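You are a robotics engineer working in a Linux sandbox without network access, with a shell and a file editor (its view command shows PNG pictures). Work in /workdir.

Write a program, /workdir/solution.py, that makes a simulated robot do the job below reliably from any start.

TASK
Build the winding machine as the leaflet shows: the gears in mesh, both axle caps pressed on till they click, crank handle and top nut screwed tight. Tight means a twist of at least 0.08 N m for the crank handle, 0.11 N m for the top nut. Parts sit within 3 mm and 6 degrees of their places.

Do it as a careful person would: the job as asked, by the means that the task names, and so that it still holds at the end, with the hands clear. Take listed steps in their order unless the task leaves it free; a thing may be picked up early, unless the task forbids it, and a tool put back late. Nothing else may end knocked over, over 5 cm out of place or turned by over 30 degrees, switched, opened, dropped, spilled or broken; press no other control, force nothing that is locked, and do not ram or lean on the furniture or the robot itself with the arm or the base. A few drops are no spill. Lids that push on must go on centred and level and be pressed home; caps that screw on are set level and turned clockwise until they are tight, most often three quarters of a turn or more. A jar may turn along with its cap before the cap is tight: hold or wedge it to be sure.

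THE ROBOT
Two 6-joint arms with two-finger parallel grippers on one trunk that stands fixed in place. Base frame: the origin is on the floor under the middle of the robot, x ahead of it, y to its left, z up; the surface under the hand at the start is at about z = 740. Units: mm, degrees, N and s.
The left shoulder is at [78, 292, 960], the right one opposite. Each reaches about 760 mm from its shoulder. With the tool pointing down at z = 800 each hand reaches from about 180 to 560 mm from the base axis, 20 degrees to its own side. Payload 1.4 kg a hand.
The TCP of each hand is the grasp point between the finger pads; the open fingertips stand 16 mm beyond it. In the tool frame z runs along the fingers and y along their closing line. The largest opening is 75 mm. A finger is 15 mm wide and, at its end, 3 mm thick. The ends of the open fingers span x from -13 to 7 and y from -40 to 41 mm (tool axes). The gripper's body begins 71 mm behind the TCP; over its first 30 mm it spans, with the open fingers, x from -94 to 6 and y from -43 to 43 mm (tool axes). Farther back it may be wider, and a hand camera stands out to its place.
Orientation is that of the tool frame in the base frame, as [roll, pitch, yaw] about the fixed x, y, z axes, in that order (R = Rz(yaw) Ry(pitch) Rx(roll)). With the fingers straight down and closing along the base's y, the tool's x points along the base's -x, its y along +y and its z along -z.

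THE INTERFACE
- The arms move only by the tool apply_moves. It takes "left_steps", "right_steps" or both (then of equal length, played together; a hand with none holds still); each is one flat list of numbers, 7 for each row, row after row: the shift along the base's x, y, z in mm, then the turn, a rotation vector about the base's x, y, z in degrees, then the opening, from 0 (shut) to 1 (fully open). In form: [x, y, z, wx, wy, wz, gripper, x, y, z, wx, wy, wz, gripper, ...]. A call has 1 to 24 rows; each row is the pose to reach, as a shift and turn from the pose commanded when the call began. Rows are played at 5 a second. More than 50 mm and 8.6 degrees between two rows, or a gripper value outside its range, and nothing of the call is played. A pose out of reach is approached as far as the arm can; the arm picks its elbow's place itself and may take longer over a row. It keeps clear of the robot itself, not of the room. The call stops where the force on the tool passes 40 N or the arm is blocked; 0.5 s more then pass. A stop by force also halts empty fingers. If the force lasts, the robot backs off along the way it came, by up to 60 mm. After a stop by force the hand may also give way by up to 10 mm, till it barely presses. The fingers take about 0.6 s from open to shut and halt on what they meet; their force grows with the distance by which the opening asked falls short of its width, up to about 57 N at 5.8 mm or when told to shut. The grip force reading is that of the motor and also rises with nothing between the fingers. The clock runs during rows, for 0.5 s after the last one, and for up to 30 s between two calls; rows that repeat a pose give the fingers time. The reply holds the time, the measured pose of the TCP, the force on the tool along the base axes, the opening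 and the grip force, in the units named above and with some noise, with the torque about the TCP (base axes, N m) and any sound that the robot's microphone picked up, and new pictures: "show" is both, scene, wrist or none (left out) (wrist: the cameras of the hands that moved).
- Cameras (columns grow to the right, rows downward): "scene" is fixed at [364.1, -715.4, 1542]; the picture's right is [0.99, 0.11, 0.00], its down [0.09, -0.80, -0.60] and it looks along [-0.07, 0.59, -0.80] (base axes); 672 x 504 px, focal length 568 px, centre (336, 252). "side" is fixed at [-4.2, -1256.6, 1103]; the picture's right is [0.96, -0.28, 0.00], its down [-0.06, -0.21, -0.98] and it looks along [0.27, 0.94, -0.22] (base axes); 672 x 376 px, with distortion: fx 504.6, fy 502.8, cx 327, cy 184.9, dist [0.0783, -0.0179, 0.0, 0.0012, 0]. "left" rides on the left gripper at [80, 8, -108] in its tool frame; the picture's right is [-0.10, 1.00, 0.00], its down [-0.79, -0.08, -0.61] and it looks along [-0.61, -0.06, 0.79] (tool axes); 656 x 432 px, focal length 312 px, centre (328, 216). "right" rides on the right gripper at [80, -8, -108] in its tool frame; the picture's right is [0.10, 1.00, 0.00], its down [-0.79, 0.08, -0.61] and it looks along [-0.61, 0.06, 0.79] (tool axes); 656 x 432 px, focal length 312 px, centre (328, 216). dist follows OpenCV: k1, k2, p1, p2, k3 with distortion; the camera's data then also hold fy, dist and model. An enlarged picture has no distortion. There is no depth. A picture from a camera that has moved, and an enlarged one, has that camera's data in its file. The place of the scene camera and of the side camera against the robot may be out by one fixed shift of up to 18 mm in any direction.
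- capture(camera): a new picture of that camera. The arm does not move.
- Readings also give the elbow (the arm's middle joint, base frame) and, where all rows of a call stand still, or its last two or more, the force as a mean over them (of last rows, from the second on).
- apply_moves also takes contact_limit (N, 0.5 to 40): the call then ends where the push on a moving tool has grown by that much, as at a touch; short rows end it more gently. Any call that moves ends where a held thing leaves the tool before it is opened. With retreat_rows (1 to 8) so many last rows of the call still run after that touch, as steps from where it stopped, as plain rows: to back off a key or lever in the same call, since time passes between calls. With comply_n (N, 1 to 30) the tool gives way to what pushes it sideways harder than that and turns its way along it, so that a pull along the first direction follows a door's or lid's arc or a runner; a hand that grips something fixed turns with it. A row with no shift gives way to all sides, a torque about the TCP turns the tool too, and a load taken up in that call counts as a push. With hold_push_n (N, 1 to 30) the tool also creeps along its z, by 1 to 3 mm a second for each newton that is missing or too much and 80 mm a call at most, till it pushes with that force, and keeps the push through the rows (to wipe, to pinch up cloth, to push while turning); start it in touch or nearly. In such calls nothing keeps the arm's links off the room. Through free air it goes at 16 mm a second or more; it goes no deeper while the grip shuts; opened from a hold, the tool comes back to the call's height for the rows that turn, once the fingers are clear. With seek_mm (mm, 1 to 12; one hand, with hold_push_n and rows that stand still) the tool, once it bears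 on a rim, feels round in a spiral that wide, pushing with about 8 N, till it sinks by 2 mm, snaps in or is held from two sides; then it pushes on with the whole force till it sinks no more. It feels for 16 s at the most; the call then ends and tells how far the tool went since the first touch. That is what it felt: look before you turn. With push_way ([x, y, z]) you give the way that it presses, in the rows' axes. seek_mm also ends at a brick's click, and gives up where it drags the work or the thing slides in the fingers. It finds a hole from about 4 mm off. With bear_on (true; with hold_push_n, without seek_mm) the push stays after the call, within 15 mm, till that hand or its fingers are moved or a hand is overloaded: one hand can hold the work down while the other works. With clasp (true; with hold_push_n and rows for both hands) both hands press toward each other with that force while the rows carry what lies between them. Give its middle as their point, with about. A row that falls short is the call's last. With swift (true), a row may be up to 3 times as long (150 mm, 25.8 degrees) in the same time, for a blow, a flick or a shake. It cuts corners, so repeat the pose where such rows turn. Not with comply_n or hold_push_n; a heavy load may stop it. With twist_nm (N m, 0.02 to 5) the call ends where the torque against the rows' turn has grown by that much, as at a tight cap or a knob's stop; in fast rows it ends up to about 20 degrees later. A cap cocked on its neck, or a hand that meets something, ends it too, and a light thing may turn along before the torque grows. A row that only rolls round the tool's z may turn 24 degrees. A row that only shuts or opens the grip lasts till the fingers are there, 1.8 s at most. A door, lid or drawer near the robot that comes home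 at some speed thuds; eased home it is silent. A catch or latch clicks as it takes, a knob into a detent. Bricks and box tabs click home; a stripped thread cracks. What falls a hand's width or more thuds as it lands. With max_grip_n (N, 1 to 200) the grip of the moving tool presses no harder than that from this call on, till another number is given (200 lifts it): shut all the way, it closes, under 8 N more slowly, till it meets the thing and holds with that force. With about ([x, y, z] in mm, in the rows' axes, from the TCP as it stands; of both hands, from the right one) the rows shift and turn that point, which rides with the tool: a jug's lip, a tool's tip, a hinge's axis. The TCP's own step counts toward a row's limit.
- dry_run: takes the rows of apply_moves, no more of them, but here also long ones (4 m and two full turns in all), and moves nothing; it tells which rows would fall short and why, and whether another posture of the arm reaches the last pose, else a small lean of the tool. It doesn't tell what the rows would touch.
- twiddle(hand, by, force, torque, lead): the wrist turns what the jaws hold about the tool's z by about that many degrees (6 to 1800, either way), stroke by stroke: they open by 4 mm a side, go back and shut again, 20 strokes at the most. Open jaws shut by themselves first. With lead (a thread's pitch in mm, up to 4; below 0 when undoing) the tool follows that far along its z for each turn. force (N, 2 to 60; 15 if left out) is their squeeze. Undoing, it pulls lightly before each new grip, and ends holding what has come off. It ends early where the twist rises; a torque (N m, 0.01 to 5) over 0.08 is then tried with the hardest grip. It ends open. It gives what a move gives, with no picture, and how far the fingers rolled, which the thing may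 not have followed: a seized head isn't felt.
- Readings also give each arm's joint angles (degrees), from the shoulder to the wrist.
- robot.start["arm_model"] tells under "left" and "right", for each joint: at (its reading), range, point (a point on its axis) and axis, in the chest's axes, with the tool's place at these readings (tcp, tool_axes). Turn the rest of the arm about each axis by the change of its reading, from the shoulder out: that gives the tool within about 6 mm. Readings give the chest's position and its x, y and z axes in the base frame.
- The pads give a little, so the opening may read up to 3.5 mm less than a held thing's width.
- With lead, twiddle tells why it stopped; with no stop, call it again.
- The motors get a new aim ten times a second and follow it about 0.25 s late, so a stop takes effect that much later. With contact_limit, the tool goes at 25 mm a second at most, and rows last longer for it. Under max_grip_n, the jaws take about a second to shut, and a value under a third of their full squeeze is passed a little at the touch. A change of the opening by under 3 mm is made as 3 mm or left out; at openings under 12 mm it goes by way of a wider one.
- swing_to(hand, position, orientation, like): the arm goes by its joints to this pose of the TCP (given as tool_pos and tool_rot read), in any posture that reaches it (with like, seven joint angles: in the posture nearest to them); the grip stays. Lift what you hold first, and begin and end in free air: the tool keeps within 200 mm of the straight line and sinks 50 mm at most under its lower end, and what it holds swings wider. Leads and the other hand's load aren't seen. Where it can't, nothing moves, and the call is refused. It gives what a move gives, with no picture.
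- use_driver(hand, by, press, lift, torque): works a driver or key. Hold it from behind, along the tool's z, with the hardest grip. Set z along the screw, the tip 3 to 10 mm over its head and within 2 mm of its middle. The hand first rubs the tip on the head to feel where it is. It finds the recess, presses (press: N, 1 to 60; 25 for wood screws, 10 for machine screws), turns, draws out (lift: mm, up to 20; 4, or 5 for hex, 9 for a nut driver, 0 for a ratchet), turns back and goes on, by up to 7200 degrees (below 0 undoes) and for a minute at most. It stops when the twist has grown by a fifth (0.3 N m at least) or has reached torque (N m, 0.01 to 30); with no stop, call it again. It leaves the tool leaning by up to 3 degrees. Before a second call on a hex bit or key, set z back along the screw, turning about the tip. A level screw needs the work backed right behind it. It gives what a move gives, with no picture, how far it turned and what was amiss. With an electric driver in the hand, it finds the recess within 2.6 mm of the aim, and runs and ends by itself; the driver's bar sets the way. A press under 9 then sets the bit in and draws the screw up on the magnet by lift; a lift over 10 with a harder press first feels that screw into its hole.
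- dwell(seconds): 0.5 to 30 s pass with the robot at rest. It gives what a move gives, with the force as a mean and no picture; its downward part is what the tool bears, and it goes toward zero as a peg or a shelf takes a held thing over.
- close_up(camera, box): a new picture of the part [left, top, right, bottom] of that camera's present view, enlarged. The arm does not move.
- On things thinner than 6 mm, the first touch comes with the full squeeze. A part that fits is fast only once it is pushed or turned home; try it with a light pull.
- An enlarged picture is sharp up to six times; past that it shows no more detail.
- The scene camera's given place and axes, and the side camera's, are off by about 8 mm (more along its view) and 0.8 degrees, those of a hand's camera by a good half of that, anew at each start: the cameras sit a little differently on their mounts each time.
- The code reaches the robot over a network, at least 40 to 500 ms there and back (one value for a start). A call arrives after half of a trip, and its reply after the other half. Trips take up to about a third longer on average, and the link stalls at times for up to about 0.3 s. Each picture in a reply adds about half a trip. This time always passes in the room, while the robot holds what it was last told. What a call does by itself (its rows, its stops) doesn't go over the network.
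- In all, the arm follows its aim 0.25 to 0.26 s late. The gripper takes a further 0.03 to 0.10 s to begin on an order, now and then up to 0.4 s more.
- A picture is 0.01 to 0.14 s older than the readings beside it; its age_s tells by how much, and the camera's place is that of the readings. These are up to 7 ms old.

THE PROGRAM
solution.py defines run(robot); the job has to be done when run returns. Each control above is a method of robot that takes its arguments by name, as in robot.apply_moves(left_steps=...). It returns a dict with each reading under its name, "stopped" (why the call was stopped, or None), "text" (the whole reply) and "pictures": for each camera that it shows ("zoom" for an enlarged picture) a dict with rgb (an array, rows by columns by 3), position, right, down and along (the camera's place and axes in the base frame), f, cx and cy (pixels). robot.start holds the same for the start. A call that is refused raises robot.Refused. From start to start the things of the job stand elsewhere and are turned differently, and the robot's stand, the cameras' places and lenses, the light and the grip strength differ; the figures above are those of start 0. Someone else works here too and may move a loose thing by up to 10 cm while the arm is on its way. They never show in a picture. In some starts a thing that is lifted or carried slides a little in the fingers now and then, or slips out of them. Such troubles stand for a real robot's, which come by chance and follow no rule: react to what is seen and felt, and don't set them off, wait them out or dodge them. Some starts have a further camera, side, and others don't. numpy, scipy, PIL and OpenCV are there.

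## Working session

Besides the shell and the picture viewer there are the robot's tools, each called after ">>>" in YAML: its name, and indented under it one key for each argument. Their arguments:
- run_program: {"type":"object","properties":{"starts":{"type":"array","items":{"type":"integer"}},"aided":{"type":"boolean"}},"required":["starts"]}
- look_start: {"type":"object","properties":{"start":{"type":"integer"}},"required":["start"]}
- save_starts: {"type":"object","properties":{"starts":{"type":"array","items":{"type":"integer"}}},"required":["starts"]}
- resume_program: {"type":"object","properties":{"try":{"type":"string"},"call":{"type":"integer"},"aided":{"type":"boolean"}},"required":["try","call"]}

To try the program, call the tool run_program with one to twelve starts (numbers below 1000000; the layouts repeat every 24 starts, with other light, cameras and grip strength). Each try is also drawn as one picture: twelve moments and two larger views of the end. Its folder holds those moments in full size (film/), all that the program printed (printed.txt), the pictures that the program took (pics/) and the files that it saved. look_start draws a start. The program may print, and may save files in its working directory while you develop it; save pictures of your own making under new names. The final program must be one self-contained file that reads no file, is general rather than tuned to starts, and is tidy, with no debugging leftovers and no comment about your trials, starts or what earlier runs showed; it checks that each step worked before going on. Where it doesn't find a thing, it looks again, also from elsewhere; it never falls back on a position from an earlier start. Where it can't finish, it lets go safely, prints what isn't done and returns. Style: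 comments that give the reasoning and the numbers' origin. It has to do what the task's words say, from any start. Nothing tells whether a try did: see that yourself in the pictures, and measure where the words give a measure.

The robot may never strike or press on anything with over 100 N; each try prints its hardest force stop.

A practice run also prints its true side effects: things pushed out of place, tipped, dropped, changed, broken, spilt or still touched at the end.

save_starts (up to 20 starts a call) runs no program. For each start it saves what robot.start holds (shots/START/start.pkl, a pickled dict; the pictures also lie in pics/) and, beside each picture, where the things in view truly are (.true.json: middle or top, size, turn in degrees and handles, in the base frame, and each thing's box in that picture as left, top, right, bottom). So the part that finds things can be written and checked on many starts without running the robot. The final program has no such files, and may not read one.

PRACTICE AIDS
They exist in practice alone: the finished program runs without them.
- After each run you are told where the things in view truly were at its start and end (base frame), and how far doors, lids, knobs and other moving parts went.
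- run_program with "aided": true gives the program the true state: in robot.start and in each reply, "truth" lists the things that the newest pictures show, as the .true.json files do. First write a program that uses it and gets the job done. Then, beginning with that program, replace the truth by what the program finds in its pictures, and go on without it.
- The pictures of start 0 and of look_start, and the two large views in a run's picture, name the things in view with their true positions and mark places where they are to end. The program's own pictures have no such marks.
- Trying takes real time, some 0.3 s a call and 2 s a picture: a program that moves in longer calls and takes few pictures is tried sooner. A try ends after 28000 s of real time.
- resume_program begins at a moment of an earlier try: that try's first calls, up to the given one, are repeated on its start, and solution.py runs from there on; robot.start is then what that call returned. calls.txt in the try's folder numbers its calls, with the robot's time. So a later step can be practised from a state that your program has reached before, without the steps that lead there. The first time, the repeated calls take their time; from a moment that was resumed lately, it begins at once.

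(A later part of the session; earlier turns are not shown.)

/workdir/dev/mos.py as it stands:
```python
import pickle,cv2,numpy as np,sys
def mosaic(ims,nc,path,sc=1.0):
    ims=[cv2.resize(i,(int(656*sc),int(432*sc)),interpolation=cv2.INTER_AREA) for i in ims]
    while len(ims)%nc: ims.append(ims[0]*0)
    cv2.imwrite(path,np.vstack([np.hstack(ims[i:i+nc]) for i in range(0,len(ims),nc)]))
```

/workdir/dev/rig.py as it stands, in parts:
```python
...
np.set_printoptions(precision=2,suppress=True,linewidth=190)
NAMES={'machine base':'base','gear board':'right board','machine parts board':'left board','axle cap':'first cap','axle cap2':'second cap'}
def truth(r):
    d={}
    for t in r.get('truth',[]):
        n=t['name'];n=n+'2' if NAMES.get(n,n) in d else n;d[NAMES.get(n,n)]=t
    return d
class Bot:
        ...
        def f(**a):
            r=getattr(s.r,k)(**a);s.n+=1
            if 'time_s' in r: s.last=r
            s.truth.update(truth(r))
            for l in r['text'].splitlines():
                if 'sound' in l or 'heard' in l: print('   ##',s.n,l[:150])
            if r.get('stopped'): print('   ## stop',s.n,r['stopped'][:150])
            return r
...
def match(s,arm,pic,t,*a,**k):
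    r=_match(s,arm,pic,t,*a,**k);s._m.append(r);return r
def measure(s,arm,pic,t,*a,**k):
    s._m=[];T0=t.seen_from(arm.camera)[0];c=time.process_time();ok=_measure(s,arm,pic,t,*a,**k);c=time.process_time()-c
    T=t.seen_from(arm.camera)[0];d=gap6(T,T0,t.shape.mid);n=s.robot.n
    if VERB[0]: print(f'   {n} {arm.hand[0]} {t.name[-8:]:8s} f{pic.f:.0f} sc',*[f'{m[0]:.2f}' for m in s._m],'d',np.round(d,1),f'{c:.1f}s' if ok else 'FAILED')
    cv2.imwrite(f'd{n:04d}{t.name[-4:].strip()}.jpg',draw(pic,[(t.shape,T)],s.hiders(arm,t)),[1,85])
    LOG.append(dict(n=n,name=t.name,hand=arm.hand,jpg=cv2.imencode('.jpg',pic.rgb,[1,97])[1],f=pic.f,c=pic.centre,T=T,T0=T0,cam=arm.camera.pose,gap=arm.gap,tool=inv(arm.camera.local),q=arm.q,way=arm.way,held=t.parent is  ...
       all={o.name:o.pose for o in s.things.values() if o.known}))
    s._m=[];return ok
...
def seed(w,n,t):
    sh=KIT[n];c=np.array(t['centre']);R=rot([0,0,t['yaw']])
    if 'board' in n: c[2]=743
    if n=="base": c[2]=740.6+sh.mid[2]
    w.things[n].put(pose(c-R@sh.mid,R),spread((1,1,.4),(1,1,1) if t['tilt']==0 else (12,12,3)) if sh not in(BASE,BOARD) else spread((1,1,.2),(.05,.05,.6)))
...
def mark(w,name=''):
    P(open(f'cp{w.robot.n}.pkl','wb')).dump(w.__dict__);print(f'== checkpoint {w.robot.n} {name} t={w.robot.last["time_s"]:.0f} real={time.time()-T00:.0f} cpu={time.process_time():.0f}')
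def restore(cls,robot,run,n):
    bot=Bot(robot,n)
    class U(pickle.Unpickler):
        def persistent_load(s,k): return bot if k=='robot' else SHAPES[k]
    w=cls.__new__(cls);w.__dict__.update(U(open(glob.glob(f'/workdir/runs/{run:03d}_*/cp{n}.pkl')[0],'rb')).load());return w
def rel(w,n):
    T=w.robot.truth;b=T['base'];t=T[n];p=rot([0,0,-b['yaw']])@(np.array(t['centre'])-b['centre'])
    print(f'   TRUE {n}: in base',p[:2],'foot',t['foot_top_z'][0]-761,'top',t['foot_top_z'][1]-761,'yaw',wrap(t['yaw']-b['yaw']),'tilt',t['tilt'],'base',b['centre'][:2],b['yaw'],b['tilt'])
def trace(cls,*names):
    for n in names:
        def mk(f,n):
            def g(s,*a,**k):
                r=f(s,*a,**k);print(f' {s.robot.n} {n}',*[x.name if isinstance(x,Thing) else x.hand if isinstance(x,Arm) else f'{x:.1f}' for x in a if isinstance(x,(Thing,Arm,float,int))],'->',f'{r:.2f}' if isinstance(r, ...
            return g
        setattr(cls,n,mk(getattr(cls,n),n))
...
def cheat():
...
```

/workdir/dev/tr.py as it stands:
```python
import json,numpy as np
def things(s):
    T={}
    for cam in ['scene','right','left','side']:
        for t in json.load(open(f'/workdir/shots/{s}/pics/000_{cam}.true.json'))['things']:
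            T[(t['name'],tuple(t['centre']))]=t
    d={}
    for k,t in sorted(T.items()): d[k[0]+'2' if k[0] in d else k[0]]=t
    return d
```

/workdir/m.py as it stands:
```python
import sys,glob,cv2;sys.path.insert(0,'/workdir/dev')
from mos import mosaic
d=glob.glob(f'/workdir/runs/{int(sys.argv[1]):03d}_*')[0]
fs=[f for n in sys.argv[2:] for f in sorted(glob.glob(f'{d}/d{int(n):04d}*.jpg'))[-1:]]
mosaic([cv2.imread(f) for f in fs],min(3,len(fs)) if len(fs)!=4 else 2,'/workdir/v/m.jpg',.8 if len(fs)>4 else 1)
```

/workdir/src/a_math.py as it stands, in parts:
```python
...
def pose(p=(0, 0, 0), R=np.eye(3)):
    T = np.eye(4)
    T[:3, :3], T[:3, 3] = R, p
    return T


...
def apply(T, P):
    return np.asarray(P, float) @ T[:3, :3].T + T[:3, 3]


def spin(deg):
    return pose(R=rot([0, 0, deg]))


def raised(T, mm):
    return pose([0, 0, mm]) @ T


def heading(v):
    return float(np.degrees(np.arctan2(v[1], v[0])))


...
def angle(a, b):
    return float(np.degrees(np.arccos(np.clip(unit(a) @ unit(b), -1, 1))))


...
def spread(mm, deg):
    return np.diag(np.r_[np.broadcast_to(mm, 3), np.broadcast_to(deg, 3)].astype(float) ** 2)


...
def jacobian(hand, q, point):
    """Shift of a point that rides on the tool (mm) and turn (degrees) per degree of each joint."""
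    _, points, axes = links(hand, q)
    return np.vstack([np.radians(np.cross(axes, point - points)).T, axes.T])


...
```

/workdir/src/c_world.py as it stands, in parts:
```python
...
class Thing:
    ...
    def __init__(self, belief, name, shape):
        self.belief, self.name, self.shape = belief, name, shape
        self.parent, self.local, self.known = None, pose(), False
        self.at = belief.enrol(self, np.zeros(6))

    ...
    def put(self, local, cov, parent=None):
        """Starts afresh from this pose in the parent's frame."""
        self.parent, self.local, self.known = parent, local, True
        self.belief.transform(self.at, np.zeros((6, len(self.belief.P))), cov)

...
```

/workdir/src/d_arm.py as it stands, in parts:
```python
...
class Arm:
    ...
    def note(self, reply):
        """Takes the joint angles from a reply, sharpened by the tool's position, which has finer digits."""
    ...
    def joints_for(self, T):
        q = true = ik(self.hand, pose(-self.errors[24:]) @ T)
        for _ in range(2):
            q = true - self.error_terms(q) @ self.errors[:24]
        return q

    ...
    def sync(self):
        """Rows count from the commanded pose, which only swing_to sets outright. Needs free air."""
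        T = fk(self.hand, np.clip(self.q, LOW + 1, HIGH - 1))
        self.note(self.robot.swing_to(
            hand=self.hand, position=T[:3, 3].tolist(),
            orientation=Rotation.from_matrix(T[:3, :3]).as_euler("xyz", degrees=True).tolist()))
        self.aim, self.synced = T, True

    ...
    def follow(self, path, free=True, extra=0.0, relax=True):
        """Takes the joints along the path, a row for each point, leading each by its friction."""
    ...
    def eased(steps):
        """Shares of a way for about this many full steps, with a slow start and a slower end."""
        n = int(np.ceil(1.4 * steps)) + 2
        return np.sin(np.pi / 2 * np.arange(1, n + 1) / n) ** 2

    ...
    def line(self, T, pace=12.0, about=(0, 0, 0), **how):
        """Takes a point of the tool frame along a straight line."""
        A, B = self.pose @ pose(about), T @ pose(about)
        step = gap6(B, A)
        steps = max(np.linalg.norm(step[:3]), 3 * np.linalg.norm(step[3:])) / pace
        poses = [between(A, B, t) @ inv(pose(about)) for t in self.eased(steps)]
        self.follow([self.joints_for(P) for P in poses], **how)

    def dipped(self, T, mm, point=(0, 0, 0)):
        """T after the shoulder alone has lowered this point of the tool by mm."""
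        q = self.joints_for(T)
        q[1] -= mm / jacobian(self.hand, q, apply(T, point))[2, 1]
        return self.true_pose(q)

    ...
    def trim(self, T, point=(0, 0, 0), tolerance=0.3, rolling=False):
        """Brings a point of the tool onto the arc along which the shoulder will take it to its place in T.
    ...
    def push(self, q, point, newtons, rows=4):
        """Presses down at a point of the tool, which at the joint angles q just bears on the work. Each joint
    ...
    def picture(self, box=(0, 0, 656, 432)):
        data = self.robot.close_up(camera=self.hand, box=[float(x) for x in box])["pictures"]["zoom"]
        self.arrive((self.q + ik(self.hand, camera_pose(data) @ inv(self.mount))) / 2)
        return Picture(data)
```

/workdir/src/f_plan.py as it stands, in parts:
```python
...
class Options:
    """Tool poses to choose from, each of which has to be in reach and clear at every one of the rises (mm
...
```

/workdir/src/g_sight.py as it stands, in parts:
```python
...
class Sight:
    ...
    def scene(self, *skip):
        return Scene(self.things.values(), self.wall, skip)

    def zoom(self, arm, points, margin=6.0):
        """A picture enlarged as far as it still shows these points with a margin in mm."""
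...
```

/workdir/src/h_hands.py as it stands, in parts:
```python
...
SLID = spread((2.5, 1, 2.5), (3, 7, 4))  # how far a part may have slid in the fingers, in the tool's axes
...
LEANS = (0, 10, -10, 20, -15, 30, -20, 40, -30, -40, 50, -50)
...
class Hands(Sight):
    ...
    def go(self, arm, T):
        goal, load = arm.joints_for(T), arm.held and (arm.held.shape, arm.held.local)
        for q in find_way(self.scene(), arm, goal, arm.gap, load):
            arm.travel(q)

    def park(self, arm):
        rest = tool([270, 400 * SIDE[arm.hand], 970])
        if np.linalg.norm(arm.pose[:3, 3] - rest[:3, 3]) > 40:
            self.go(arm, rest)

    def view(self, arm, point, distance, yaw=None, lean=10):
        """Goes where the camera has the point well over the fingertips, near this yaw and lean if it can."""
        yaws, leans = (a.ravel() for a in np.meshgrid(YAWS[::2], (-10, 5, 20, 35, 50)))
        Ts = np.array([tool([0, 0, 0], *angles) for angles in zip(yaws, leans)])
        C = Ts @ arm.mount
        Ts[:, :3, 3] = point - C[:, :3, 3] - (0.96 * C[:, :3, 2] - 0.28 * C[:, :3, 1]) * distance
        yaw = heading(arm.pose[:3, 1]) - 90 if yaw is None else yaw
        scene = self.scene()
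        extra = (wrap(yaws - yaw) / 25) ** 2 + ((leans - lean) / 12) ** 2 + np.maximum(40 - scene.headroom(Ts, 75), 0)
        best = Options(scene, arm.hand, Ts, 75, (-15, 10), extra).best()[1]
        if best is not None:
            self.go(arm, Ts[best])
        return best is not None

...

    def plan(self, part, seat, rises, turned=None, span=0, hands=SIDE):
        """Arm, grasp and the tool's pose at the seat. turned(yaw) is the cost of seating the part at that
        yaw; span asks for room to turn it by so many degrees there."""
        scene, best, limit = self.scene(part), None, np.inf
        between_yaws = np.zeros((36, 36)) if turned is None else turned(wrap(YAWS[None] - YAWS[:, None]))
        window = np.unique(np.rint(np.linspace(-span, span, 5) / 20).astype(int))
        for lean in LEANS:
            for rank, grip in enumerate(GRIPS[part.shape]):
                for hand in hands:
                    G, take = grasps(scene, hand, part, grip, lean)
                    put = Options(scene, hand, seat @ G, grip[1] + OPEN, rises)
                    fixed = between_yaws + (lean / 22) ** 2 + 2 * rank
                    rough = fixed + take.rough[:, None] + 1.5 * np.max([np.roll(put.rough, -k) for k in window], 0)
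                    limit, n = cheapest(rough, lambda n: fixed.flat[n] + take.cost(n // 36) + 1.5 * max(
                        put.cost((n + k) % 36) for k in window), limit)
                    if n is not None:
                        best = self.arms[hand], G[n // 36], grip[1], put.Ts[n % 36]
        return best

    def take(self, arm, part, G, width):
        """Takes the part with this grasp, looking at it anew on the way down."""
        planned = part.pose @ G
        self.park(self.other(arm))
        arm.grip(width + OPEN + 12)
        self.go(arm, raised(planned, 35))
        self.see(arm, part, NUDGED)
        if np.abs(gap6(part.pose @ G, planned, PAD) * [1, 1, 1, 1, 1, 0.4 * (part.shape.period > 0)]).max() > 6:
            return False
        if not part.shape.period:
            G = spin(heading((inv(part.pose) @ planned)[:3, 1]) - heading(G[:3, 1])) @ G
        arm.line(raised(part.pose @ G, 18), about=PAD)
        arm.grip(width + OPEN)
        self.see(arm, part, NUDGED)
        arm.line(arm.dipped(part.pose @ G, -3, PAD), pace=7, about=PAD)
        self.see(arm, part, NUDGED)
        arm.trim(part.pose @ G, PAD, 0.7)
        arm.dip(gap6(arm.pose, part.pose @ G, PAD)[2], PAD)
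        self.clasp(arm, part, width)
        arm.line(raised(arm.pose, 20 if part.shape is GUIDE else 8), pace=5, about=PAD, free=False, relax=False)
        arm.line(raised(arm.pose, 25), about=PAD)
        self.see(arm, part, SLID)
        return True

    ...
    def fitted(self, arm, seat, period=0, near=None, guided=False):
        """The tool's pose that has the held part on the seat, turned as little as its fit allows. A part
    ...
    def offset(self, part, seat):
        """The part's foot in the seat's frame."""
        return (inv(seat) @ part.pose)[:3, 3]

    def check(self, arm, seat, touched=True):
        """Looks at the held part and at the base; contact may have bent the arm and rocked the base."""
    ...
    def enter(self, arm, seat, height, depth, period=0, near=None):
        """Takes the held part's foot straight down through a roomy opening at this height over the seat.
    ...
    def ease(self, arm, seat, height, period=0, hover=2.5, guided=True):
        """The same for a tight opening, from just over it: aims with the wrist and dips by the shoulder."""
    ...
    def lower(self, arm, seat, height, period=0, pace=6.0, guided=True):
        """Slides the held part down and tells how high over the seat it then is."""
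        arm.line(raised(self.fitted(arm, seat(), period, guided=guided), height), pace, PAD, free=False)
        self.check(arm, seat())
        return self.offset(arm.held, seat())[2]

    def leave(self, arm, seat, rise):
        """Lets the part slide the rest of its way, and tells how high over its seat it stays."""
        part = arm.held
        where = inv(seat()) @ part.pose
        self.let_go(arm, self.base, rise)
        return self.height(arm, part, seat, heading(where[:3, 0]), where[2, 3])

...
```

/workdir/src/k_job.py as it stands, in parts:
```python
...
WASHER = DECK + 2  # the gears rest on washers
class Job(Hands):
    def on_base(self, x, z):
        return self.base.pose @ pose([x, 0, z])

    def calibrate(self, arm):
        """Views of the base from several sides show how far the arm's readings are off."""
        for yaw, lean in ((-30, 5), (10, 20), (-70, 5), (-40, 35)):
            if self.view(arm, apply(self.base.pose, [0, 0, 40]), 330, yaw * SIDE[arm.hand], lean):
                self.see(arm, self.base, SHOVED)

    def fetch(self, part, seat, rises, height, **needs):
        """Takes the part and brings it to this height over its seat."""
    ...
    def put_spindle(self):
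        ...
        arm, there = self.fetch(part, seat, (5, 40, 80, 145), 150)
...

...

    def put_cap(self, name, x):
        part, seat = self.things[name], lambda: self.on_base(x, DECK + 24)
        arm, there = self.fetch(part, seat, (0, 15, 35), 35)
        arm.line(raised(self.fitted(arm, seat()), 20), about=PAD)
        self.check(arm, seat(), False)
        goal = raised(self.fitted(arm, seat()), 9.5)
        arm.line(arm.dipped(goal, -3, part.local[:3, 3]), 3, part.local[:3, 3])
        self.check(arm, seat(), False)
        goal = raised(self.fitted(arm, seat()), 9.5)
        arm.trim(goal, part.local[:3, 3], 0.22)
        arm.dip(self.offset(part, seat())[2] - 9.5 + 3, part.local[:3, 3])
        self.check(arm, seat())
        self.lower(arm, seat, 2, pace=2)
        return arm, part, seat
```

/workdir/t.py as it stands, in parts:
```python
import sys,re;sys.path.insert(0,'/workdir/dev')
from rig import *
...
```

```bash
cd /workdir; cat > solution.py <<'E'
import sys;sys.path.insert(0,'/workdir/dev')
from rig import *
from tr import things
trace(Job,'take','enter','ease','lower','leave','clasp','offset');trace(Arm,'dip')
cheat()
@guarded
def run(robot):
  w=restore(Job,robot,19,210,11)
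  seed(w,'first cap',things(11)['axle cap']);seed(w,'second cap',things(11)['axle cap2'])
  for name,x in (('first cap',IDLER_X),('second cap',LARGE_X)):
    arm,part,seat=w.put_cap(name,x);mark(w)
    q=arm.joints_for(raised(w.fitted(arm,seat(),guided=True),w.offset(part,seat())[2]))
    for n in (6,12,18,24,30,36):
        arm.push(q,PAD,n);print('push',n,arm.reply[arm.hand+'_force'],arm.q-q);w.check(arm,seat())
        if w.offset(part,seat())[2]<.7: break
    arm.push(q,PAD,0);w.leave(arm,seat,30);mark(w);print(w.robot.last['text'])
E
sed -i "s/def restore(cls,robot,run,n):/def restore(cls,robot,run,n,start='*'):/; s#{run:03d}_\*/cp#{run:03d}_start{start}/cp#" dev/rig.py
cat > l.sh <<'E'
#!/bin/bash
# compact log of the newest n runs
for d in $(ls -d /workdir/runs/* | tail -${1:-1}); do echo $d; grep -v "sc 0.[5-9]" $d/log.txt | grep -v '^    [ ~a-z^]*[~^]' | grep -v 'File "/workdir/dev\|r=f(s\|try: f(robot' | awk '/offset/{o=$0;next} {if(o!="")print o;o="";print}' | cut -c1-${2:-140}; done
E
chmod +x l.sh
```

```text
(no output)
```

>>> resume_program:
  try: "019_start11"
  call: 210
  aided: true

```text
start 11: the program ran to its end; ended at 373 s after 57 calls; force stops 0; side effects: gear winder cap0 is still touched; picture: runs/021_start11/film.png
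truly, at the start (base frame, mm): machine base middle [377.0, -55.0, 816.0], turned -161.0 degrees; large gear middle [488.0, -333.0, 757.0], turned -89.0 degrees; idler gear middle [363.0, -347.0, 757.0], turned -139.0 degrees; spindle gear middle [339.0, -462.0, 780.0], turned -27.0 degrees; yarn plate middle [406.0, 157.0, 754.0], turned 130.0 degrees; winding core middle [297.0, 255.0, 776.0], turned 97.0 degrees; yarn guide middle [467.0, 279.0, 801.0], turned -19.0 degrees; axle cap middle [259.0, -359.0, 747.0], turned 17.0 degrees; axle cap middle [552.0, -422.0, 753.0], turned -130.0 degrees; crank handle middle [284.0, -322.0, 755.0], turned -95.0 degrees; top nut middle [386.0, 289.0, 754.0], turned 152.0 degrees; machine parts board middle [391.0, 242.0, 751.0], turned -109.0 degrees; gear board middle [424.0, -370.0, 749.0], turned -89.0 degrees; machine leaflet middle [699.0, -49.0, 873.0], turned -90.0 degrees
truly, at the end (base frame, mm): machine base middle [377.0, -55.0, 816.0], turned -161.0 degrees; large gear middle [306.0, -80.0, 775.0], turned -34.0 degrees; idler gear middle [380.0, -54.0, 775.0], turned -74.0 degrees; spindle gear middle [420.0, -40.0, 798.0], turned 39.0 degrees; yarn plate middle [406.0, 157.0, 754.0], turned 130.0 degrees; winding core middle [297.0, 255.0, 776.0], turned 97.0 degrees; yarn guide middle [467.0, 279.0, 801.0], turned -19.0 degrees; axle cap middle [382.0, -57.0, 800.0], turned -174.0 degrees; axle cap middle [552.0, -422.0, 753.0], turned -130.0 degrees; crank handle middle [284.0, -322.0, 755.0], turned -95.0 degrees; top nut middle [386.0, 289.0, 754.0], turned 152.0 degrees; machine parts board middle [391.0, 242.0, 751.0], turned -109.0 degrees; machine leaflet middle [699.0, -49.0, 873.0], turned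 -90.0 degrees; gear board middle [424.0, -370.0, 749.0], turned -89.0 degrees
EXC Stopped('the right arm was stopped in row 5 (right hand): the arm was blocked; the commanded pose is now the measured one') ['run:86', 'run:14', 'push:247', 'send:119', 'heed:126']
```

```bash
cd /workdir; ./l.sh
```

```text
/workdir/runs/021_start11
 221 dip 2.5 -> 
 222 clasp right first cap 18.0 -> 
 225 take right first cap 18.0 -> 1.00
 243 offset first cap -> [-0.94 -0.06 12.95]
 246 dip 6.5 -> 
 251 offset first cap -> [-0.01  2.12  8.82]
 251 lower right 2.0 -> 8.82
== checkpoint 251  t=355 real=388 cpu=9
 251 offset first cap -> [-0.01  2.12  8.82]
push 6 [0.9, -0.1, 11.2] [ 0.14  0.13  0.28  0.02 -0.48 -0.07]
 254 offset first cap -> [0.19 1.84 8.3 ]
push 12 [1.1, 0.9, 16.4] [ 0.02  0.28  0.37 -0.18 -0.68 -0.06]
 257 offset first cap -> [0.33 1.98 8.39]
push 18 [-0.1, -0.8, 22.4] [ 0.16  0.41  0.6  -0.26 -0.88 -0.02]
 260 offset first cap -> [0.54 1.95 8.31]
push 24 [1.6, 1.0, 28.5] [ 0.18  0.9   0.89 -0.37 -1.08 -0.04]
 263 offset first cap -> [1.2  1.95 7.41]
push 30 [-0.4, -1.3, 31.7] [ 0.06  1.25  1.01 -0.45 -1.29 -0.01]
 266 offset first cap -> [1.48 2.07 6.96]
   ## stop 267 stopped in row 5 (right hand): the arm was blocked; the commanded pose is now the measured one
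Traceback (most recent call last):
  File "solution.py", line 14, in run
    arm.push(q,PAD,n);print('push',n,arm.reply[arm.hand+'_force'],arm.q-q);w.check(arm,seat())
  File "/workdir/src/d_arm.py", line 247, in push
    self.send([hold + lead * n for n in np.linspace(self.pushing, newtons, rows + 1)[1:]]
  File "/workdir/src/d_arm.py", line 119, in send
    self.heed(reply)
  File "/workdir/src/d_arm.py", line 126, in heed
    raise Stopped(f"the {self.hand} arm was {reply['stopped']}")
d_arm.Stopped: the right arm was stopped in row 5 (right hand): the arm was blocked; the commanded pose is now the measured one
```

```bash
cd /workdir; grep " sc " runs/021_start11/log.txt | head -16 | cut -c1-100; python3 m.py 21 221 225 232 247 250 265; ls runs/021_start11/d*.jpg | xargs -n1 basename | tr '\n' ' '
```

```text
   215 r irst cap f1868 sc 0.89 0.89 d [-1.2  1.   0.7 -0.3 -0.4 -0.2] 0.3s
   218 r irst cap f1870 sc 0.89 0.89 d [ 0.6 -0.   0.   0.   0.   0. ] 0.2s
   220 r irst cap f1794 sc 0.90 0.90 d [-0.1  0.2  0.1 -0.  -0.  -0. ] 0.2s
   225 r irst cap f1719 sc 0.94 0.94 d [ 0.2 -0.1  0.3 -0.   0.1  0.1] 0.1s
   231 r irst cap f1867 sc 0.95 0.95 d [ 0.  -0.   0.1  0.1 -0.  -0. ] 0.1s
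   232 r base     f479 sc 0.75 0.75 d [-0.2 -0.1 -0.2 -0.2 -0.2 -0.1] 1.3s
   234 r irst cap f1870 sc 0.95 0.95 d [ 0. -0.  0.  0.  0.  0.] 0.1s
   235 r base     f475 sc 0.78 0.75 d [ 0.2  0.2 -0.1 -0.   0.  -0. ] 1.0s
   247 r irst cap f1836 sc 0.94 0.94 d [ 0. -0.  0.  0. -0. -0.] 0.1s
   248 r base     f457 sc 0.82 0.82 d [-0.   0.1  0.3 -0.1  0.  -0. ] 1.2s
   250 r irst cap f1835 sc 0.94 0.93 d [ 0. -0.  0. -0. -0. -0.] 0.1s
   251 r base     f453 sc 0.79 0.79 d [-0.3 -0.7 -0.3 -0.  -0.1  0. ] 1.1s
   253 r irst cap f1835 sc 0.94 0.94 d [-0.  0.  0. -0. -0. -0.] 0.1s
   254 r base     f457 sc 0.80 0.79 d [ 0.5  1.3  2.7 -0.4  0.2 -0.1] 1.1s
   256 r irst cap f1835 sc 0.94 0.94 d [ 0. -0.  0. -0.  0.  0.] 0.1s
   257 r base     f453 sc 0.80 0.80 d [ 0.2 -0.5  1.6 -0.2  0.   0.1] 1.1s
d0215cap.jpg d0218cap.jpg d0220cap.jpg d0225cap.jpg d0231cap.jpg d0232base.jpg d0234cap.jpg d0235base.jpg d0247cap.jpg d0248base.jpg d0250cap.jpg d0251base.jpg d0253cap.jpg d0254base.jpg d0256cap.jpg d0257base.jpg d0259cap.jpg d0260base.jpg d0262cap.jpg d0263base.jpg d0265cap.jpg d0266base.jpg 
```

View /workdir/v/m.jpg

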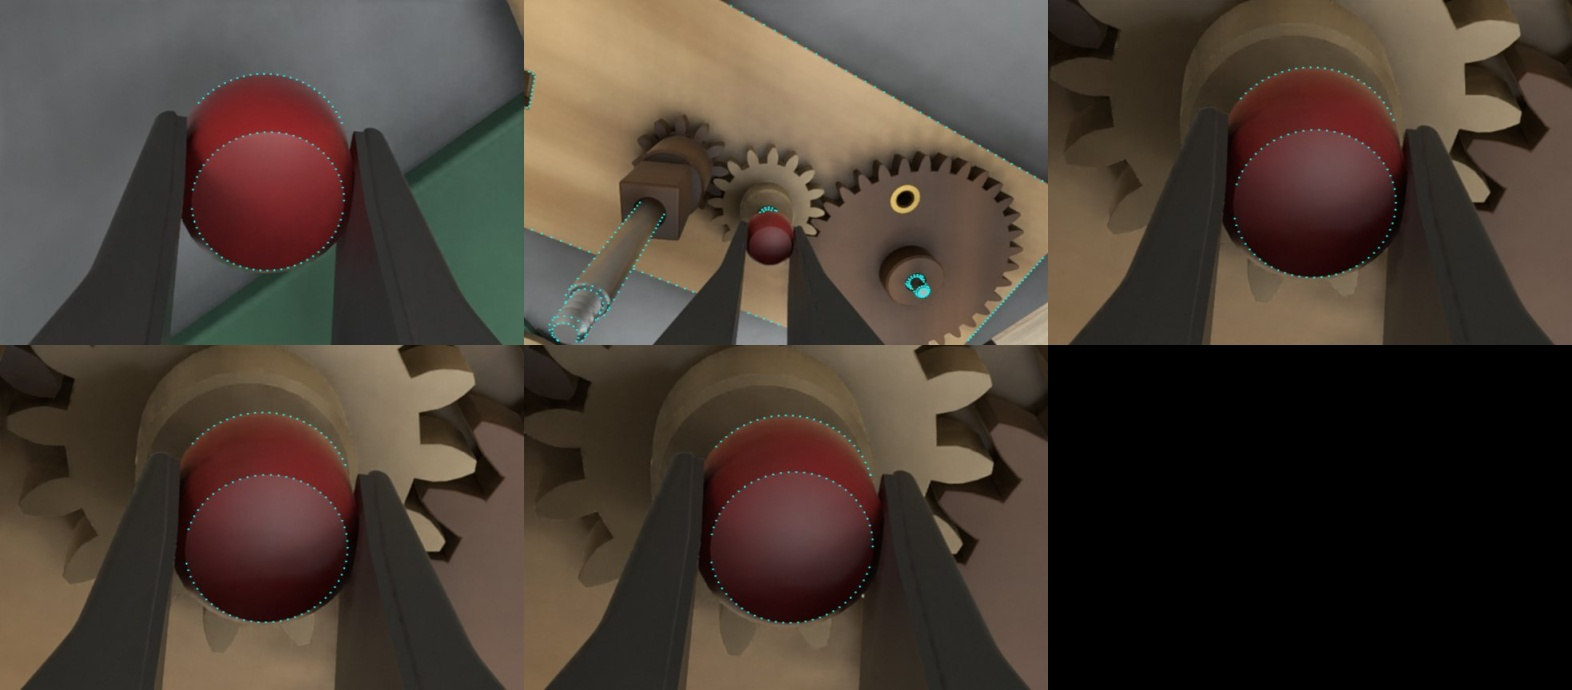

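```bash
cd /workdir; sed -n '/ 231 r/,/ 251 lower/p' runs/021_start11/log.txt | cut -c1-100;  python3 - <<'E'
import sys;sys.path.insert(0,'/workdir/dev')
from rig import *
L=pickle.load(open('runs/021_start11/log.pkl','rb'))
for l in L:
    if 230<l['n']<252 and l['name']=='base':
        T=l['cam']@l['tool'];B=l['all']['base'];C=inv(B@pose([IDLER_X,0,45]))@l['all']['first cap'];print(l['n'],'lean',angle(T[:3,2],-UP).__round__(1),l['q'],C[:3,3],C[:3,2])
J=jacobian('right',l['q'],T[:3,3]);print(B[:3,:3].T@J[:3])
E
```

```text
   231 r irst cap f1867 sc 0.95 0.95 d [ 0.  -0.   0.1  0.1 -0.  -0. ] 0.1s
 231 offset first cap -> [-0.96  0.5  20.16]
   232 r base     f479 sc 0.75 0.75 d [-0.2 -0.1 -0.2 -0.2 -0.2 -0.1] 1.3s
   234 r irst cap f1870 sc 0.95 0.95 d [ 0. -0.  0.  0.  0.  0.] 0.1s
 234 offset first cap -> [-1.58 -1.51 12.43]
   235 r base     f475 sc 0.78 0.75 d [ 0.2  0.2 -0.1 -0.   0.  -0. ] 1.0s
 243 offset first cap -> [-0.94 -0.06 12.95]
 246 dip 6.5 -> 
   247 r irst cap f1836 sc 0.94 0.94 d [ 0. -0.  0.  0. -0. -0.] 0.1s
 247 offset first cap -> [0.78 1.59 8.3 ]
   248 r base     f457 sc 0.82 0.82 d [-0.   0.1  0.3 -0.1  0.  -0. ] 1.2s
   250 r irst cap f1835 sc 0.94 0.93 d [ 0. -0.  0. -0. -0. -0.] 0.1s
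 250 offset first cap -> [-0.35  2.56  8.69]
   251 r base     f453 sc 0.79 0.79 d [-0.3 -0.7 -0.3 -0.  -0.1  0. ] 1.1s
 251 offset first cap -> [-0.01  2.12  8.82]
 251 lower right 2.0 -> 8.82
232 lean 9.9 [ 49.2   36.57  93.74  48.27  99.8  -78.79] [-0.93  0.7  20.08] [-0.   -0.01  1.  ]
235 lean 9.5 [ 49.28  37.01  94.76  46.11  99.41 -78.75] [-2.06 -1.38 12.29] [0.01 0.01 1.  ]
248 lean 10.3 [ 49.34  37.78  94.7   46.68 100.01 -78.74] [0.39 1.96 8.63] [-0.01 -0.01  1.  ]
251 lean 11.0 [ 49.54  37.77  94.96  46.12 100.75 -78.3 ] [-0.01  2.12  8.82] [ 0.   -0.02  1.  ]
[[ 2.24  2.18  5.26  3.3  -1.3   0.94]
 [-6.68  1.29  3.11  1.95  2.19  0.44]
 [-0.   -6.54 -3.64  0.13  1.47 -0.01]]
```

```bash
cd /workdir; cat > solution.py <<'E'
import sys;sys.path.insert(0,'/workdir/dev')
from rig import *
trace(Job,'take','enter','ease','lower','leave','clasp','offset');trace(Arm,'dip')
@guarded
def run(robot):
    w=restore(Job,robot,21,251,11);arm=w.arms['right'];part=arm.held;seat=lambda:w.on_base(IDLER_X,45)
    def call(**k):
        r=w.robot.apply_moves(**k);print(r['text']);arm.note(r)
    call(right_steps=[0,0,0,0,0,0,0]*4,hold_push_n=15,seek_mm=4,push_way=[0,0,-1])
    w.check(arm,seat());rel(w,'first cap')
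    r=w.robot.apply_moves(right_steps=[0,0,0,0,0,0,0]*14,hold_push_n=30,push_way=[0,0,-1]);arm.note(r);print(r['text'][:400])
    w.check(arm,seat());rel(w,'first cap');mark(w)
E
```

```text
(no output)
```

>>> resume_program:
  try: "021_start11"
  call: 251
  aided: true

```text
start 11: the program ran to its end; ended at 379 s after 6 calls; force stops 0; side effects: gear winder cap0 is still touched; picture: runs/022_start11/film.png
truly, at the start (base frame, mm): machine base middle [377.0, -55.0, 816.0], turned -161.0 degrees; large gear middle [488.0, -333.0, 757.0], turned -89.0 degrees; idler gear middle [363.0, -347.0, 757.0], turned -139.0 degrees; spindle gear middle [339.0, -462.0, 780.0], turned -27.0 degrees; yarn plate middle [406.0, 157.0, 754.0], turned 130.0 degrees; winding core middle [297.0, 255.0, 776.0], turned 97.0 degrees; yarn guide middle [467.0, 279.0, 801.0], turned -19.0 degrees; axle cap middle [259.0, -359.0, 747.0], turned 17.0 degrees; axle cap middle [552.0, -422.0, 753.0], turned -130.0 degrees; crank handle middle [284.0, -322.0, 755.0], turned -95.0 degrees; top nut middle [386.0, 289.0, 754.0], turned 152.0 degrees; machine parts board middle [391.0, 242.0, 751.0], turned -109.0 degrees; gear board middle [424.0, -370.0, 749.0], turned -89.0 degrees; machine leaflet middle [699.0, -49.0, 873.0], turned -90.0 degrees
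truly, at the end (base frame, mm): machine base middle [377.0, -55.0, 816.0], turned -161.0 degrees; large gear middle [306.0, -80.0, 775.0], turned -34.0 degrees; idler gear middle [380.0, -54.0, 775.0], turned -74.0 degrees; spindle gear middle [420.0, -40.0, 798.0], turned 39.0 degrees; yarn plate middle [406.0, 157.0, 754.0], turned 130.0 degrees; winding core middle [297.0, 255.0, 776.0], turned 97.0 degrees; yarn guide middle [467.0, 279.0, 801.0], turned -19.0 degrees; axle cap middle [380.0, -54.0, 794.0], turned -170.0 degrees; axle cap middle [552.0, -422.0, 753.0], turned -130.0 degrees; crank handle middle [284.0, -322.0, 755.0], turned -95.0 degrees; top nut middle [386.0, 289.0, 754.0], turned 152.0 degrees; machine parts board middle [391.0, 242.0, 751.0], turned -109.0 degrees; machine leaflet middle [699.0, -49.0, 873.0], turned -90.0 degrees; gear board middle [424.0, -370.0, 749.0], turned -89.0 degrees
```

```bash
cd /workdir; ./l.sh 1 400 | grep -v "^left\|^chest"
```

```text
/workdir/runs/022_start11
time_s: 373.3
right_tool_pos: [373.3, -44.1, 807.7]
right_tool_rot: [-176.1, -10.0, -51.9]
right_force: [-6.0, -2.2, 8.4]
right_mean force: [-3.94, 0.39, 9.64]
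right_wrist_torque: [-0.07, 0.06, 0.03]
right_finger_gap: 17.0
right_grasp_force: 40.3
right_joint angles: [49.6, 38.1, 0.0, 96.7, 43.3, 100.6, -79.0]
right_elbow: [177.9, -160.9, 1168.0]
right joints allow a turn about the tool's z of: [210.0, -30.0]
the right tool went since the first touch: [-0.1, -0.3, -0.1]
 253 offset first cap -> [-0.22  1.48 -0.55]
   TRUE first cap: in base [-4.11  0.36] foot 27.0 top 41.0 yaw -9.0 tilt 1 base [377.0, -55.0] -161.0 0
   ## 255 heard: snap
time_s: 378.4
right_tool_pos: [372.7, -43.8, 801.9]
right_tool_rot: [-176.3, -12.3
 256 offset first cap -> [ 0.13 -0.01 -4.96]
   TRUE first cap: in base [-3.16  0.03] foot 26.0 top 40.0 yaw -9.0 tilt 0 base [377.0, -55.0] -161.0 0
== checkpoint 257  t=378 real=122 cpu=3
```

```bash
cd /workdir; python3 - <<'E'
s=open('src/h_hands.py').read()
s=s.replace('''    def plan(self, part, seat, rises, turned=None, span=0, hands=SIDE):
        """Arm, grasp and the tool's pose at the seat. turned(yaw) is the cost of seating the part at that
        yaw; span asks for room to turn it by so many degrees there."""
''','''    def plan(self, part, seat, rises, turned=None, window=(0,), hands=SIDE, leans=LEANS):
        """Arm, grasp and the tool's pose at the seat. turned(yaw) is the cost of seating the part at that
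        yaw; window lists turns there (in steps of YAWS) that must be possible too."""
        if not part.shape.period and angle(part.pose[:3, 2], UP) > 3 and not part.keyed:
            # A round part's own yaw is free: chosen so that one of YAWS closes the fingers level.
            part.local = part.local @ spin(heading(part.pose[2, :3]))
''').replace("        window = np.unique(np.rint(np.linspace(-span, span, 5) / 20).astype(int))\n        for lean in LEANS:","        for lean in leans:")
s=s.replace("(-10, 5, 20, 35, 50)","np.arange(-10, 81, 15)")
s=s.replace('''        arm.line(raised(arm.pose, 25), about=PAD)
''','''        arm.line(raised(arm.pose, 25), about=PAD)
''')
open('src/h_hands.py','w').write(s)
s=open('src/c_world.py').read()
s=s.replace("self.parent, self.local, self.known = None, pose(), False","self.parent, self.local, self.known = None, pose(), False\n        self.keyed = False  # its yaw is known although it can't be seen")
open('src/c_world.py','w').write(s)
s=open('src/k_job.py').read()
a=s.index('    def put_cap(')
s=s[:a]+'''    def put_plate(self):
        part, seat = self.things["yarn plate"], lambda: self.things["spindle gear"].pose @ pose([0, 0, 40.3])
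        arm, there = self.fetch(part, seat, (6, 40, 105), 105, turned=quarters)
        self.check(arm, seat(), False)
        self.enter(arm, seat, 27.4, 7, 90)
        self.lower(arm, seat, 5, 90, pace=4)
        return self.leave(arm, seat, 85)

    def read_recess(self, arm):
        """Shows the core's underside to the other hand's camera."""
        part, other, s = arm.held, self.other(arm), SIDE[arm.hand]
        shown = pose([340, 70 * s, 1020], rot([-50 * s, 0, 0]))
        Ts = np.array([shown @ spin(yaw) @ inv(part.local) for yaw in YAWS])
        self.go(arm, Ts[Options(self.scene(), arm.hand, Ts, arm.gap).best()[1]])
        self.view(other, part.pose[:3, 3], 215, 85 * s, 65)
        pic, tries = self.zoom(other, apply(part.pose, CORE.corners), 15), []
        self.measure(other, pic, part, SLID)
        local = part.local
        for yaw in range(0, 90, 8):
            part.put(local @ spin(yaw), spread(0.5, 4), arm)
            tries.append((self.match(other, pic, part)[0], part.local))
        print('recess', np.round([t[0] for t in tries], 2))
        part.local = max(tries, key=lambda t: t[0])[1]
        part.keyed = self.measure(other, pic, part)
        self.park(other)

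    def put_core(self):
        part, seat = self.things["winding core"], lambda: self.things["spindle gear"].pose @ pose([0, 0, 56.3])
        for _ in range(3):
            arm, G, width, there = self.plan(part, seat(), (0, 40, 85), window=(-5, -2, 0, 2, 5))
            if self.take(arm, part, G, width):
                break
        self.read_recess(arm)
        Ts = np.array([seat() @ spin(yaw) @ inv(part.local) for yaw in range(0, 360, 90)])
        there = Ts[Options(self.scene(), arm.hand, Ts, arm.gap + OPEN, (0, 40, 85)).best()[1]]
        self.go(arm, raised(there, 92))
        self.check(arm, seat(), False)
        self.enter(arm, seat, 58, 12, 90)
        self.enter(arm, seat, 11.4, 6, 90)
        self.lower(arm, seat, 0, 90, pace=3)
        return self.leave(arm, seat, 45)

    def put_guide(self):
        part, seat = self.things["yarn guide"], lambda: self.on_base(SOCKET_X, DECK - 16)
        arm, there = self.fetch(part, seat, (0, 20, 45), 45, turned=lambda yaw: np.where(yaw % 180, np.inf, 0))
        self.enter(arm, seat, 16, 5, 180)
        self.lower(arm, seat, -1, 180, pace=3)
        return self.leave(arm, seat, 50)

    def turn(self, arm, axis, degrees, sink=0.0, pace=8.0, **how):
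        """Turns the tool about the z axis of this pose, with the pads' middle on it."""
        start = arm.pose
        start = pose(apply(axis, apply(inv(axis) @ start, PAD) * UP) - apply(start, PAD)) @ start
        poses = [raised(axis @ spin(degrees * t), -sink * t) @ inv(axis) @ start for t in arm.eased(abs(degrees) / pace)]
        arm.follow([arm.joints_for(T) for T in poses], **how)


def quarters(yaw):
    return np.where(yaw % 90, np.inf, 0)
'''
open('src/k_job.py','w').write(s)
s=open('dev/rig.py').read()
s+='''
_send=Arm.send
def send(s,c,*a,**k):
    t=sys._getframe(1).f_code.co_name=='trim';q=s.q;_send(s,c,*a,**k)
    if t:
        f=sys._getframe(1).f_locals;open('trim.txt','a').write(repr(dict(n=s.robot.n,want=f['want'].round(2).tolist(),kick=f['kick'][3:].round(2).tolist(),fr=f['friction'][3:].round(2).tolist(),dq=(s.q-q).round(2).tolist()))+'\\n')
Arm.send=send
def begin(robot,hands=('left','right')):
    w=Job(Bot(robot))
    for n,t in truth(robot.start).items():
        if n in KIT: seed(w,n,t)
    for h in ('left','right'):
        a=w.arms[h];a.sync();w.measure(a,a.picture(),a.fingers)
    for h in hands:
        a=w.arms[h];w.park(w.other(a));w.calibrate(a)
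    mark(w);return w
def layout(robot):
    from tr import things
    c=truth(robot.start)['base']['centre']
    return min(range(20),key=lambda s:np.linalg.norm(np.subtract(things(s)['machine base']['centre'],c)))
'''
open('dev/rig.py','w').write(s)
E
cat > solution.py <<'E'
import sys;sys.path.insert(0,'/workdir/dev')
from rig import *
trace(Job,'take','enter','ease','lower','leave','clasp','offset');trace(Arm,'dip')
cheat()
def onto(w,arm,part,seat,h):
    arm.line(raised(w.fitted(arm,seat()),h+10),about=PAD);w.check(arm,seat(),False)
    goal=raised(w.fitted(arm,seat()),h);arm.line(arm.dipped(goal,-3,part.local[:3,3]),3,part.local[:3,3]);w.check(arm,seat(),False)
    goal=raised(w.fitted(arm,seat()),h);arm.trim(goal,part.local[:3,3],0.22);w.check(arm,seat(),False);mark(w)
    arm.dip(w.offset(part,seat())[2]-h+3,part.local[:3,3]);w.check(arm,seat());rel(w,part.name);mark(w)
@guarded
def run(robot):
    k=layout(robot);w=begin(robot,('right',) if k==7 else ('left','right'))
    if k==11:
        w.put_spindle();mark(w);w.put_plate();rel(w,'yarn plate');mark(w);w.put_core();rel(w,'winding core');rel(w,'spindle gear');mark(w)
    if k==5:
        w.put_guide();rel(w,'yarn guide');mark(w)
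        part=w.things['top nut'];seat=lambda:w.on_base(TALL_X,DECK+120)
        arm,there=w.fetch(part,seat,(0,15,35),35,window=(0,-4,-8,-12),leans=(0,));onto(w,arm,part,seat,9.5)
    if k==7:
        part=w.things['large gear'];seat=lambda:w.on_base(LARGE_X,WASHER)
        arm,there=w.fetch(part,seat,(0,20,50),55);w.enter(arm,seat,31.5,6.5);w.ease(arm,seat,22);w.lower(arm,seat,0);w.leave(arm,seat,40);mark(w)
        part=w.things['crank handle'];t=w.robot.truth['crank handle'];print(t)
        for y in (0,60,-60):
            w.view(arm,np.array(t['centre']),170,y);pic=w.zoom(arm,np.array(t['centre'])+np.array([[-30,-30,0],[30,30,0],[30,-30,0],[-30,30,0]]))
            best=[]
            for d in range(0,360,30):
                R=rot([0,0,d])@rot([0,t['tilt'],0]);part.put(pose(t['centre']-R@HANDLE.mid,R),spread(2,(8,8,12)));best.append((w.match(arm,pic,part)[0],part.local))
            part.local=max(best,key=lambda b:b[0])[1];w.measure(arm,pic,part)
        mark(w)
E
python3 - <<'E'
import sys;sys.path.insert(0,'/workdir/dev')
from tr import *
for s in (5,7):print({n:(t['centre'],t['yaw'],t['tilt']) for n,t in things(s).items() if n in('machine base','large gear','crank handle','top nut')})
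E
```

```text
{'crank handle': ([258.0, -192.0, 755.0], 138.0, 88), 'large gear': ([444.0, -193.0, 757.0], 100.0, 0), 'machine base': ([357.0, 108.0, 816.0], -7.0, 0), 'top nut': ([299.0, 291.0, 754.0], 114.0, 0)}
{'crank handle': ([390.0, -293.0, 749.0], -115.0, 88), 'large gear': ([532.0, -392.0, 757.0], 73.0, 0), 'machine base': ([436.0, -110.0, 816.0], -99.0, 0), 'top nut': ([453.0, 293.0, 752.0], 31.0, 25)}
```

>>> run_program:
  starts: [11,5,7]
  aided: true

```text
start 11: the program ran to its end; ended at 307 s after 196 calls; force stops 0; side effects: none; picture: runs/023_start11/film.png
truly, at the start (base frame, mm): machine base middle [377.0, -55.0, 816.0], turned -161.0 degrees; large gear middle [488.0, -333.0, 757.0], turned -89.0 degrees; idler gear middle [363.0, -347.0, 757.0], turned -139.0 degrees; spindle gear middle [339.0, -462.0, 780.0], turned -27.0 degrees; yarn plate middle [406.0, 157.0, 754.0], turned 130.0 degrees; winding core middle [297.0, 255.0, 776.0], turned 97.0 degrees; yarn guide middle [467.0, 279.0, 801.0], turned -19.0 degrees; axle cap middle [259.0, -359.0, 747.0], turned 17.0 degrees; axle cap middle [552.0, -422.0, 753.0], turned -130.0 degrees; crank handle middle [284.0, -322.0, 755.0], turned -95.0 degrees; top nut middle [386.0, 289.0, 754.0], turned 152.0 degrees; machine parts board middle [391.0, 242.0, 751.0], turned -109.0 degrees; gear board middle [424.0, -370.0, 749.0], turned -89.0 degrees; machine leaflet middle [699.0, -49.0, 873.0], turned -90.0 degrees
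truly, at the end (base frame, mm): machine base middle [377.0, -55.0, 816.0], turned -161.0 degrees; large gear middle [488.0, -333.0, 757.0], turned -89.0 degrees; idler gear middle [363.0, -347.0, 757.0], turned -139.0 degrees; spindle gear middle [420.0, -40.0, 798.0], turned 39.0 degrees; yarn plate middle [420.0, -40.0, 812.0], turned 129.0 degrees; winding core middle [420.0, -40.0, 850.0], turned 129.0 degrees; yarn guide middle [467.0, 279.0, 801.0], turned -19.0 degrees; axle cap middle [259.0, -359.0, 747.0], turned 17.0 degrees; axle cap middle [552.0, -422.0, 753.0], turned -130.0 degrees; crank handle middle [284.0, -322.0, 755.0], turned -95.0 degrees; top nut middle [386.0, 289.0, 754.0], turned 152.0 degrees; gear board middle [424.0, -370.0, 749.0], turned -89.0 degrees; machine leaflet middle [699.0, -49.0, 873.0], turned -90.0 degrees; machine parts board middle [391.0, 242.0, 751.0], turned -109.0 degrees

start 5: the program ran to its end; ended at 87 s after 40 calls; force stops 0; side effects: none; picture: runs/023_start5/film.png
truly, at the start (base frame, mm): machine base middle [357.0, 108.0, 816.0], turned -7.0 degrees; large gear middle [444.0, -193.0, 757.0], turned 100.0 degrees; idler gear middle [221.0, -275.0, 755.0], turned 142.0 degrees; spindle gear middle [244.0, -121.0, 780.0], turned 23.0 degrees; yarn plate middle [224.0, 412.0, 752.0], turned -17.0 degrees; winding core middle [417.0, 358.0, 776.0], turned 25.0 degrees; yarn guide middle [441.0, 458.0, 801.0], turned 1.0 degrees; axle cap middle [292.0, -282.0, 753.0], turned -166.0 degrees; axle cap middle [405.0, -284.0, 753.0], turned -74.0 degrees; crank handle middle [258.0, -192.0, 755.0], turned 138.0 degrees; top nut middle [299.0, 291.0, 754.0], turned 114.0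 degrees; machine parts board middle [382.0, 397.0, 751.0], turned -89.0 degrees; gear board middle [376.0, -207.0, 749.0], turned -94.0 degrees; machine leaflet middle [636.0, 70.0, 873.0], turned -90.0 degrees
truly, at the end (base frame, mm): machine base middle [357.0, 108.0, 816.0], turned -7.0 degrees; large gear middle [444.0, -193.0, 757.0], turned 100.0 degrees; idler gear middle [221.0, -275.0, 755.0], turned 142.0 degrees; spindle gear middle [244.0, -121.0, 780.0], turned 23.0 degrees; yarn plate middle [224.0, 412.0, 752.0], turned -17.0 degrees; winding core middle [417.0, 358.0, 776.0], turned 25.0 degrees; yarn guide middle [441.0, 458.0, 801.0], turned 2.0 degrees; axle cap middle [292.0, -282.0, 753.0], turned -166.0 degrees; axle cap middle [405.0, -284.0, 753.0], turned -74.0 degrees; crank handle middle [258.0, -192.0, 755.0], turned 138.0 degrees; top nut middle [299.0, 291.0, 754.0], turned 114.0 degrees; machine parts board middle [382.0, 397.0, 751.0], turned -89.0 degrees; gear board middle [376.0, -207.0, 749.0], turned -94.0 degrees; machine leaflet middle [636.0, 70.0, 873.0], turned -90.0 degrees
EXC Trouble('the fingers closed to 28 mm on the yarn guide') ['fetch:26', 'g:68', 'take:98', 'g:68', 'clasp:109']

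start 7: the program ran to its end; ended at 124 s after 76 calls; force stops 0; side effects: none; picture: runs/023_start7/film.png
truly, at the start (base frame, mm): machine base middle [436.0, -110.0, 816.0], turned -99.0 degrees; large gear middle [532.0, -392.0, 757.0], turned 73.0 degrees; idler gear middle [306.0, -503.0, 756.0], turned -33.0 degrees; spindle gear middle [335.0, -386.0, 780.0], turned -49.0 degrees; yarn plate middle [599.0, 233.0, 754.0], turned 72.0 degrees; winding core middle [303.0, 141.0, 773.0], turned -83.0 degrees; yarn guide middle [520.0, 236.0, 801.0], turned 0.0 degrees; axle cap middle [388.0, -456.0, 753.0], turned 167.0 degrees; axle cap middle [493.0, -553.0, 750.0], turned -26.0 degrees; crank handle middle [390.0, -293.0, 749.0], turned -115.0 degrees; top nut middle [453.0, 293.0, 752.0], turned 31.0 degrees; gear board middle [452.0, -434.0, 749.0], turned -91.0 degrees; machine parts board middle [460.0, 176.0, 751.0], turned -90.0 degrees
truly, at the end (base frame, mm): machine base middle [504.0, -126.0, 816.0], turned -105.0 degrees; large gear middle [484.0, -199.0, 775.0], turned 95.0 degrees; idler gear middle [306.0, -503.0, 756.0], turned -33.0 degrees; spindle gear middle [335.0, -386.0, 780.0], turned -49.0 degrees; yarn plate middle [599.0, 233.0, 754.0], turned 72.0 degrees; winding core middle [303.0, 141.0, 773.0], turned -83.0 degrees; yarn guide middle [520.0, 236.0, 801.0], turned 0.0 degrees; axle cap middle [388.0, -456.0, 753.0], turned 167.0 degrees; axle cap middle [493.0, -553.0, 750.0], turned -26.0 degrees; crank handle middle [390.0, -293.0, 749.0], turned -115.0 degrees; top nut middle [453.0, 293.0, 752.0], turned 31.0 degrees; gear board middle [452.0, -434.0, 749.0], turned -91.0 degrees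; machine parts board middle [460.0, 176.0, 751.0], turned -90.0 degrees; machine leaflet middle [732.0, -80.0, 873.0], turned -86.0 degrees
```

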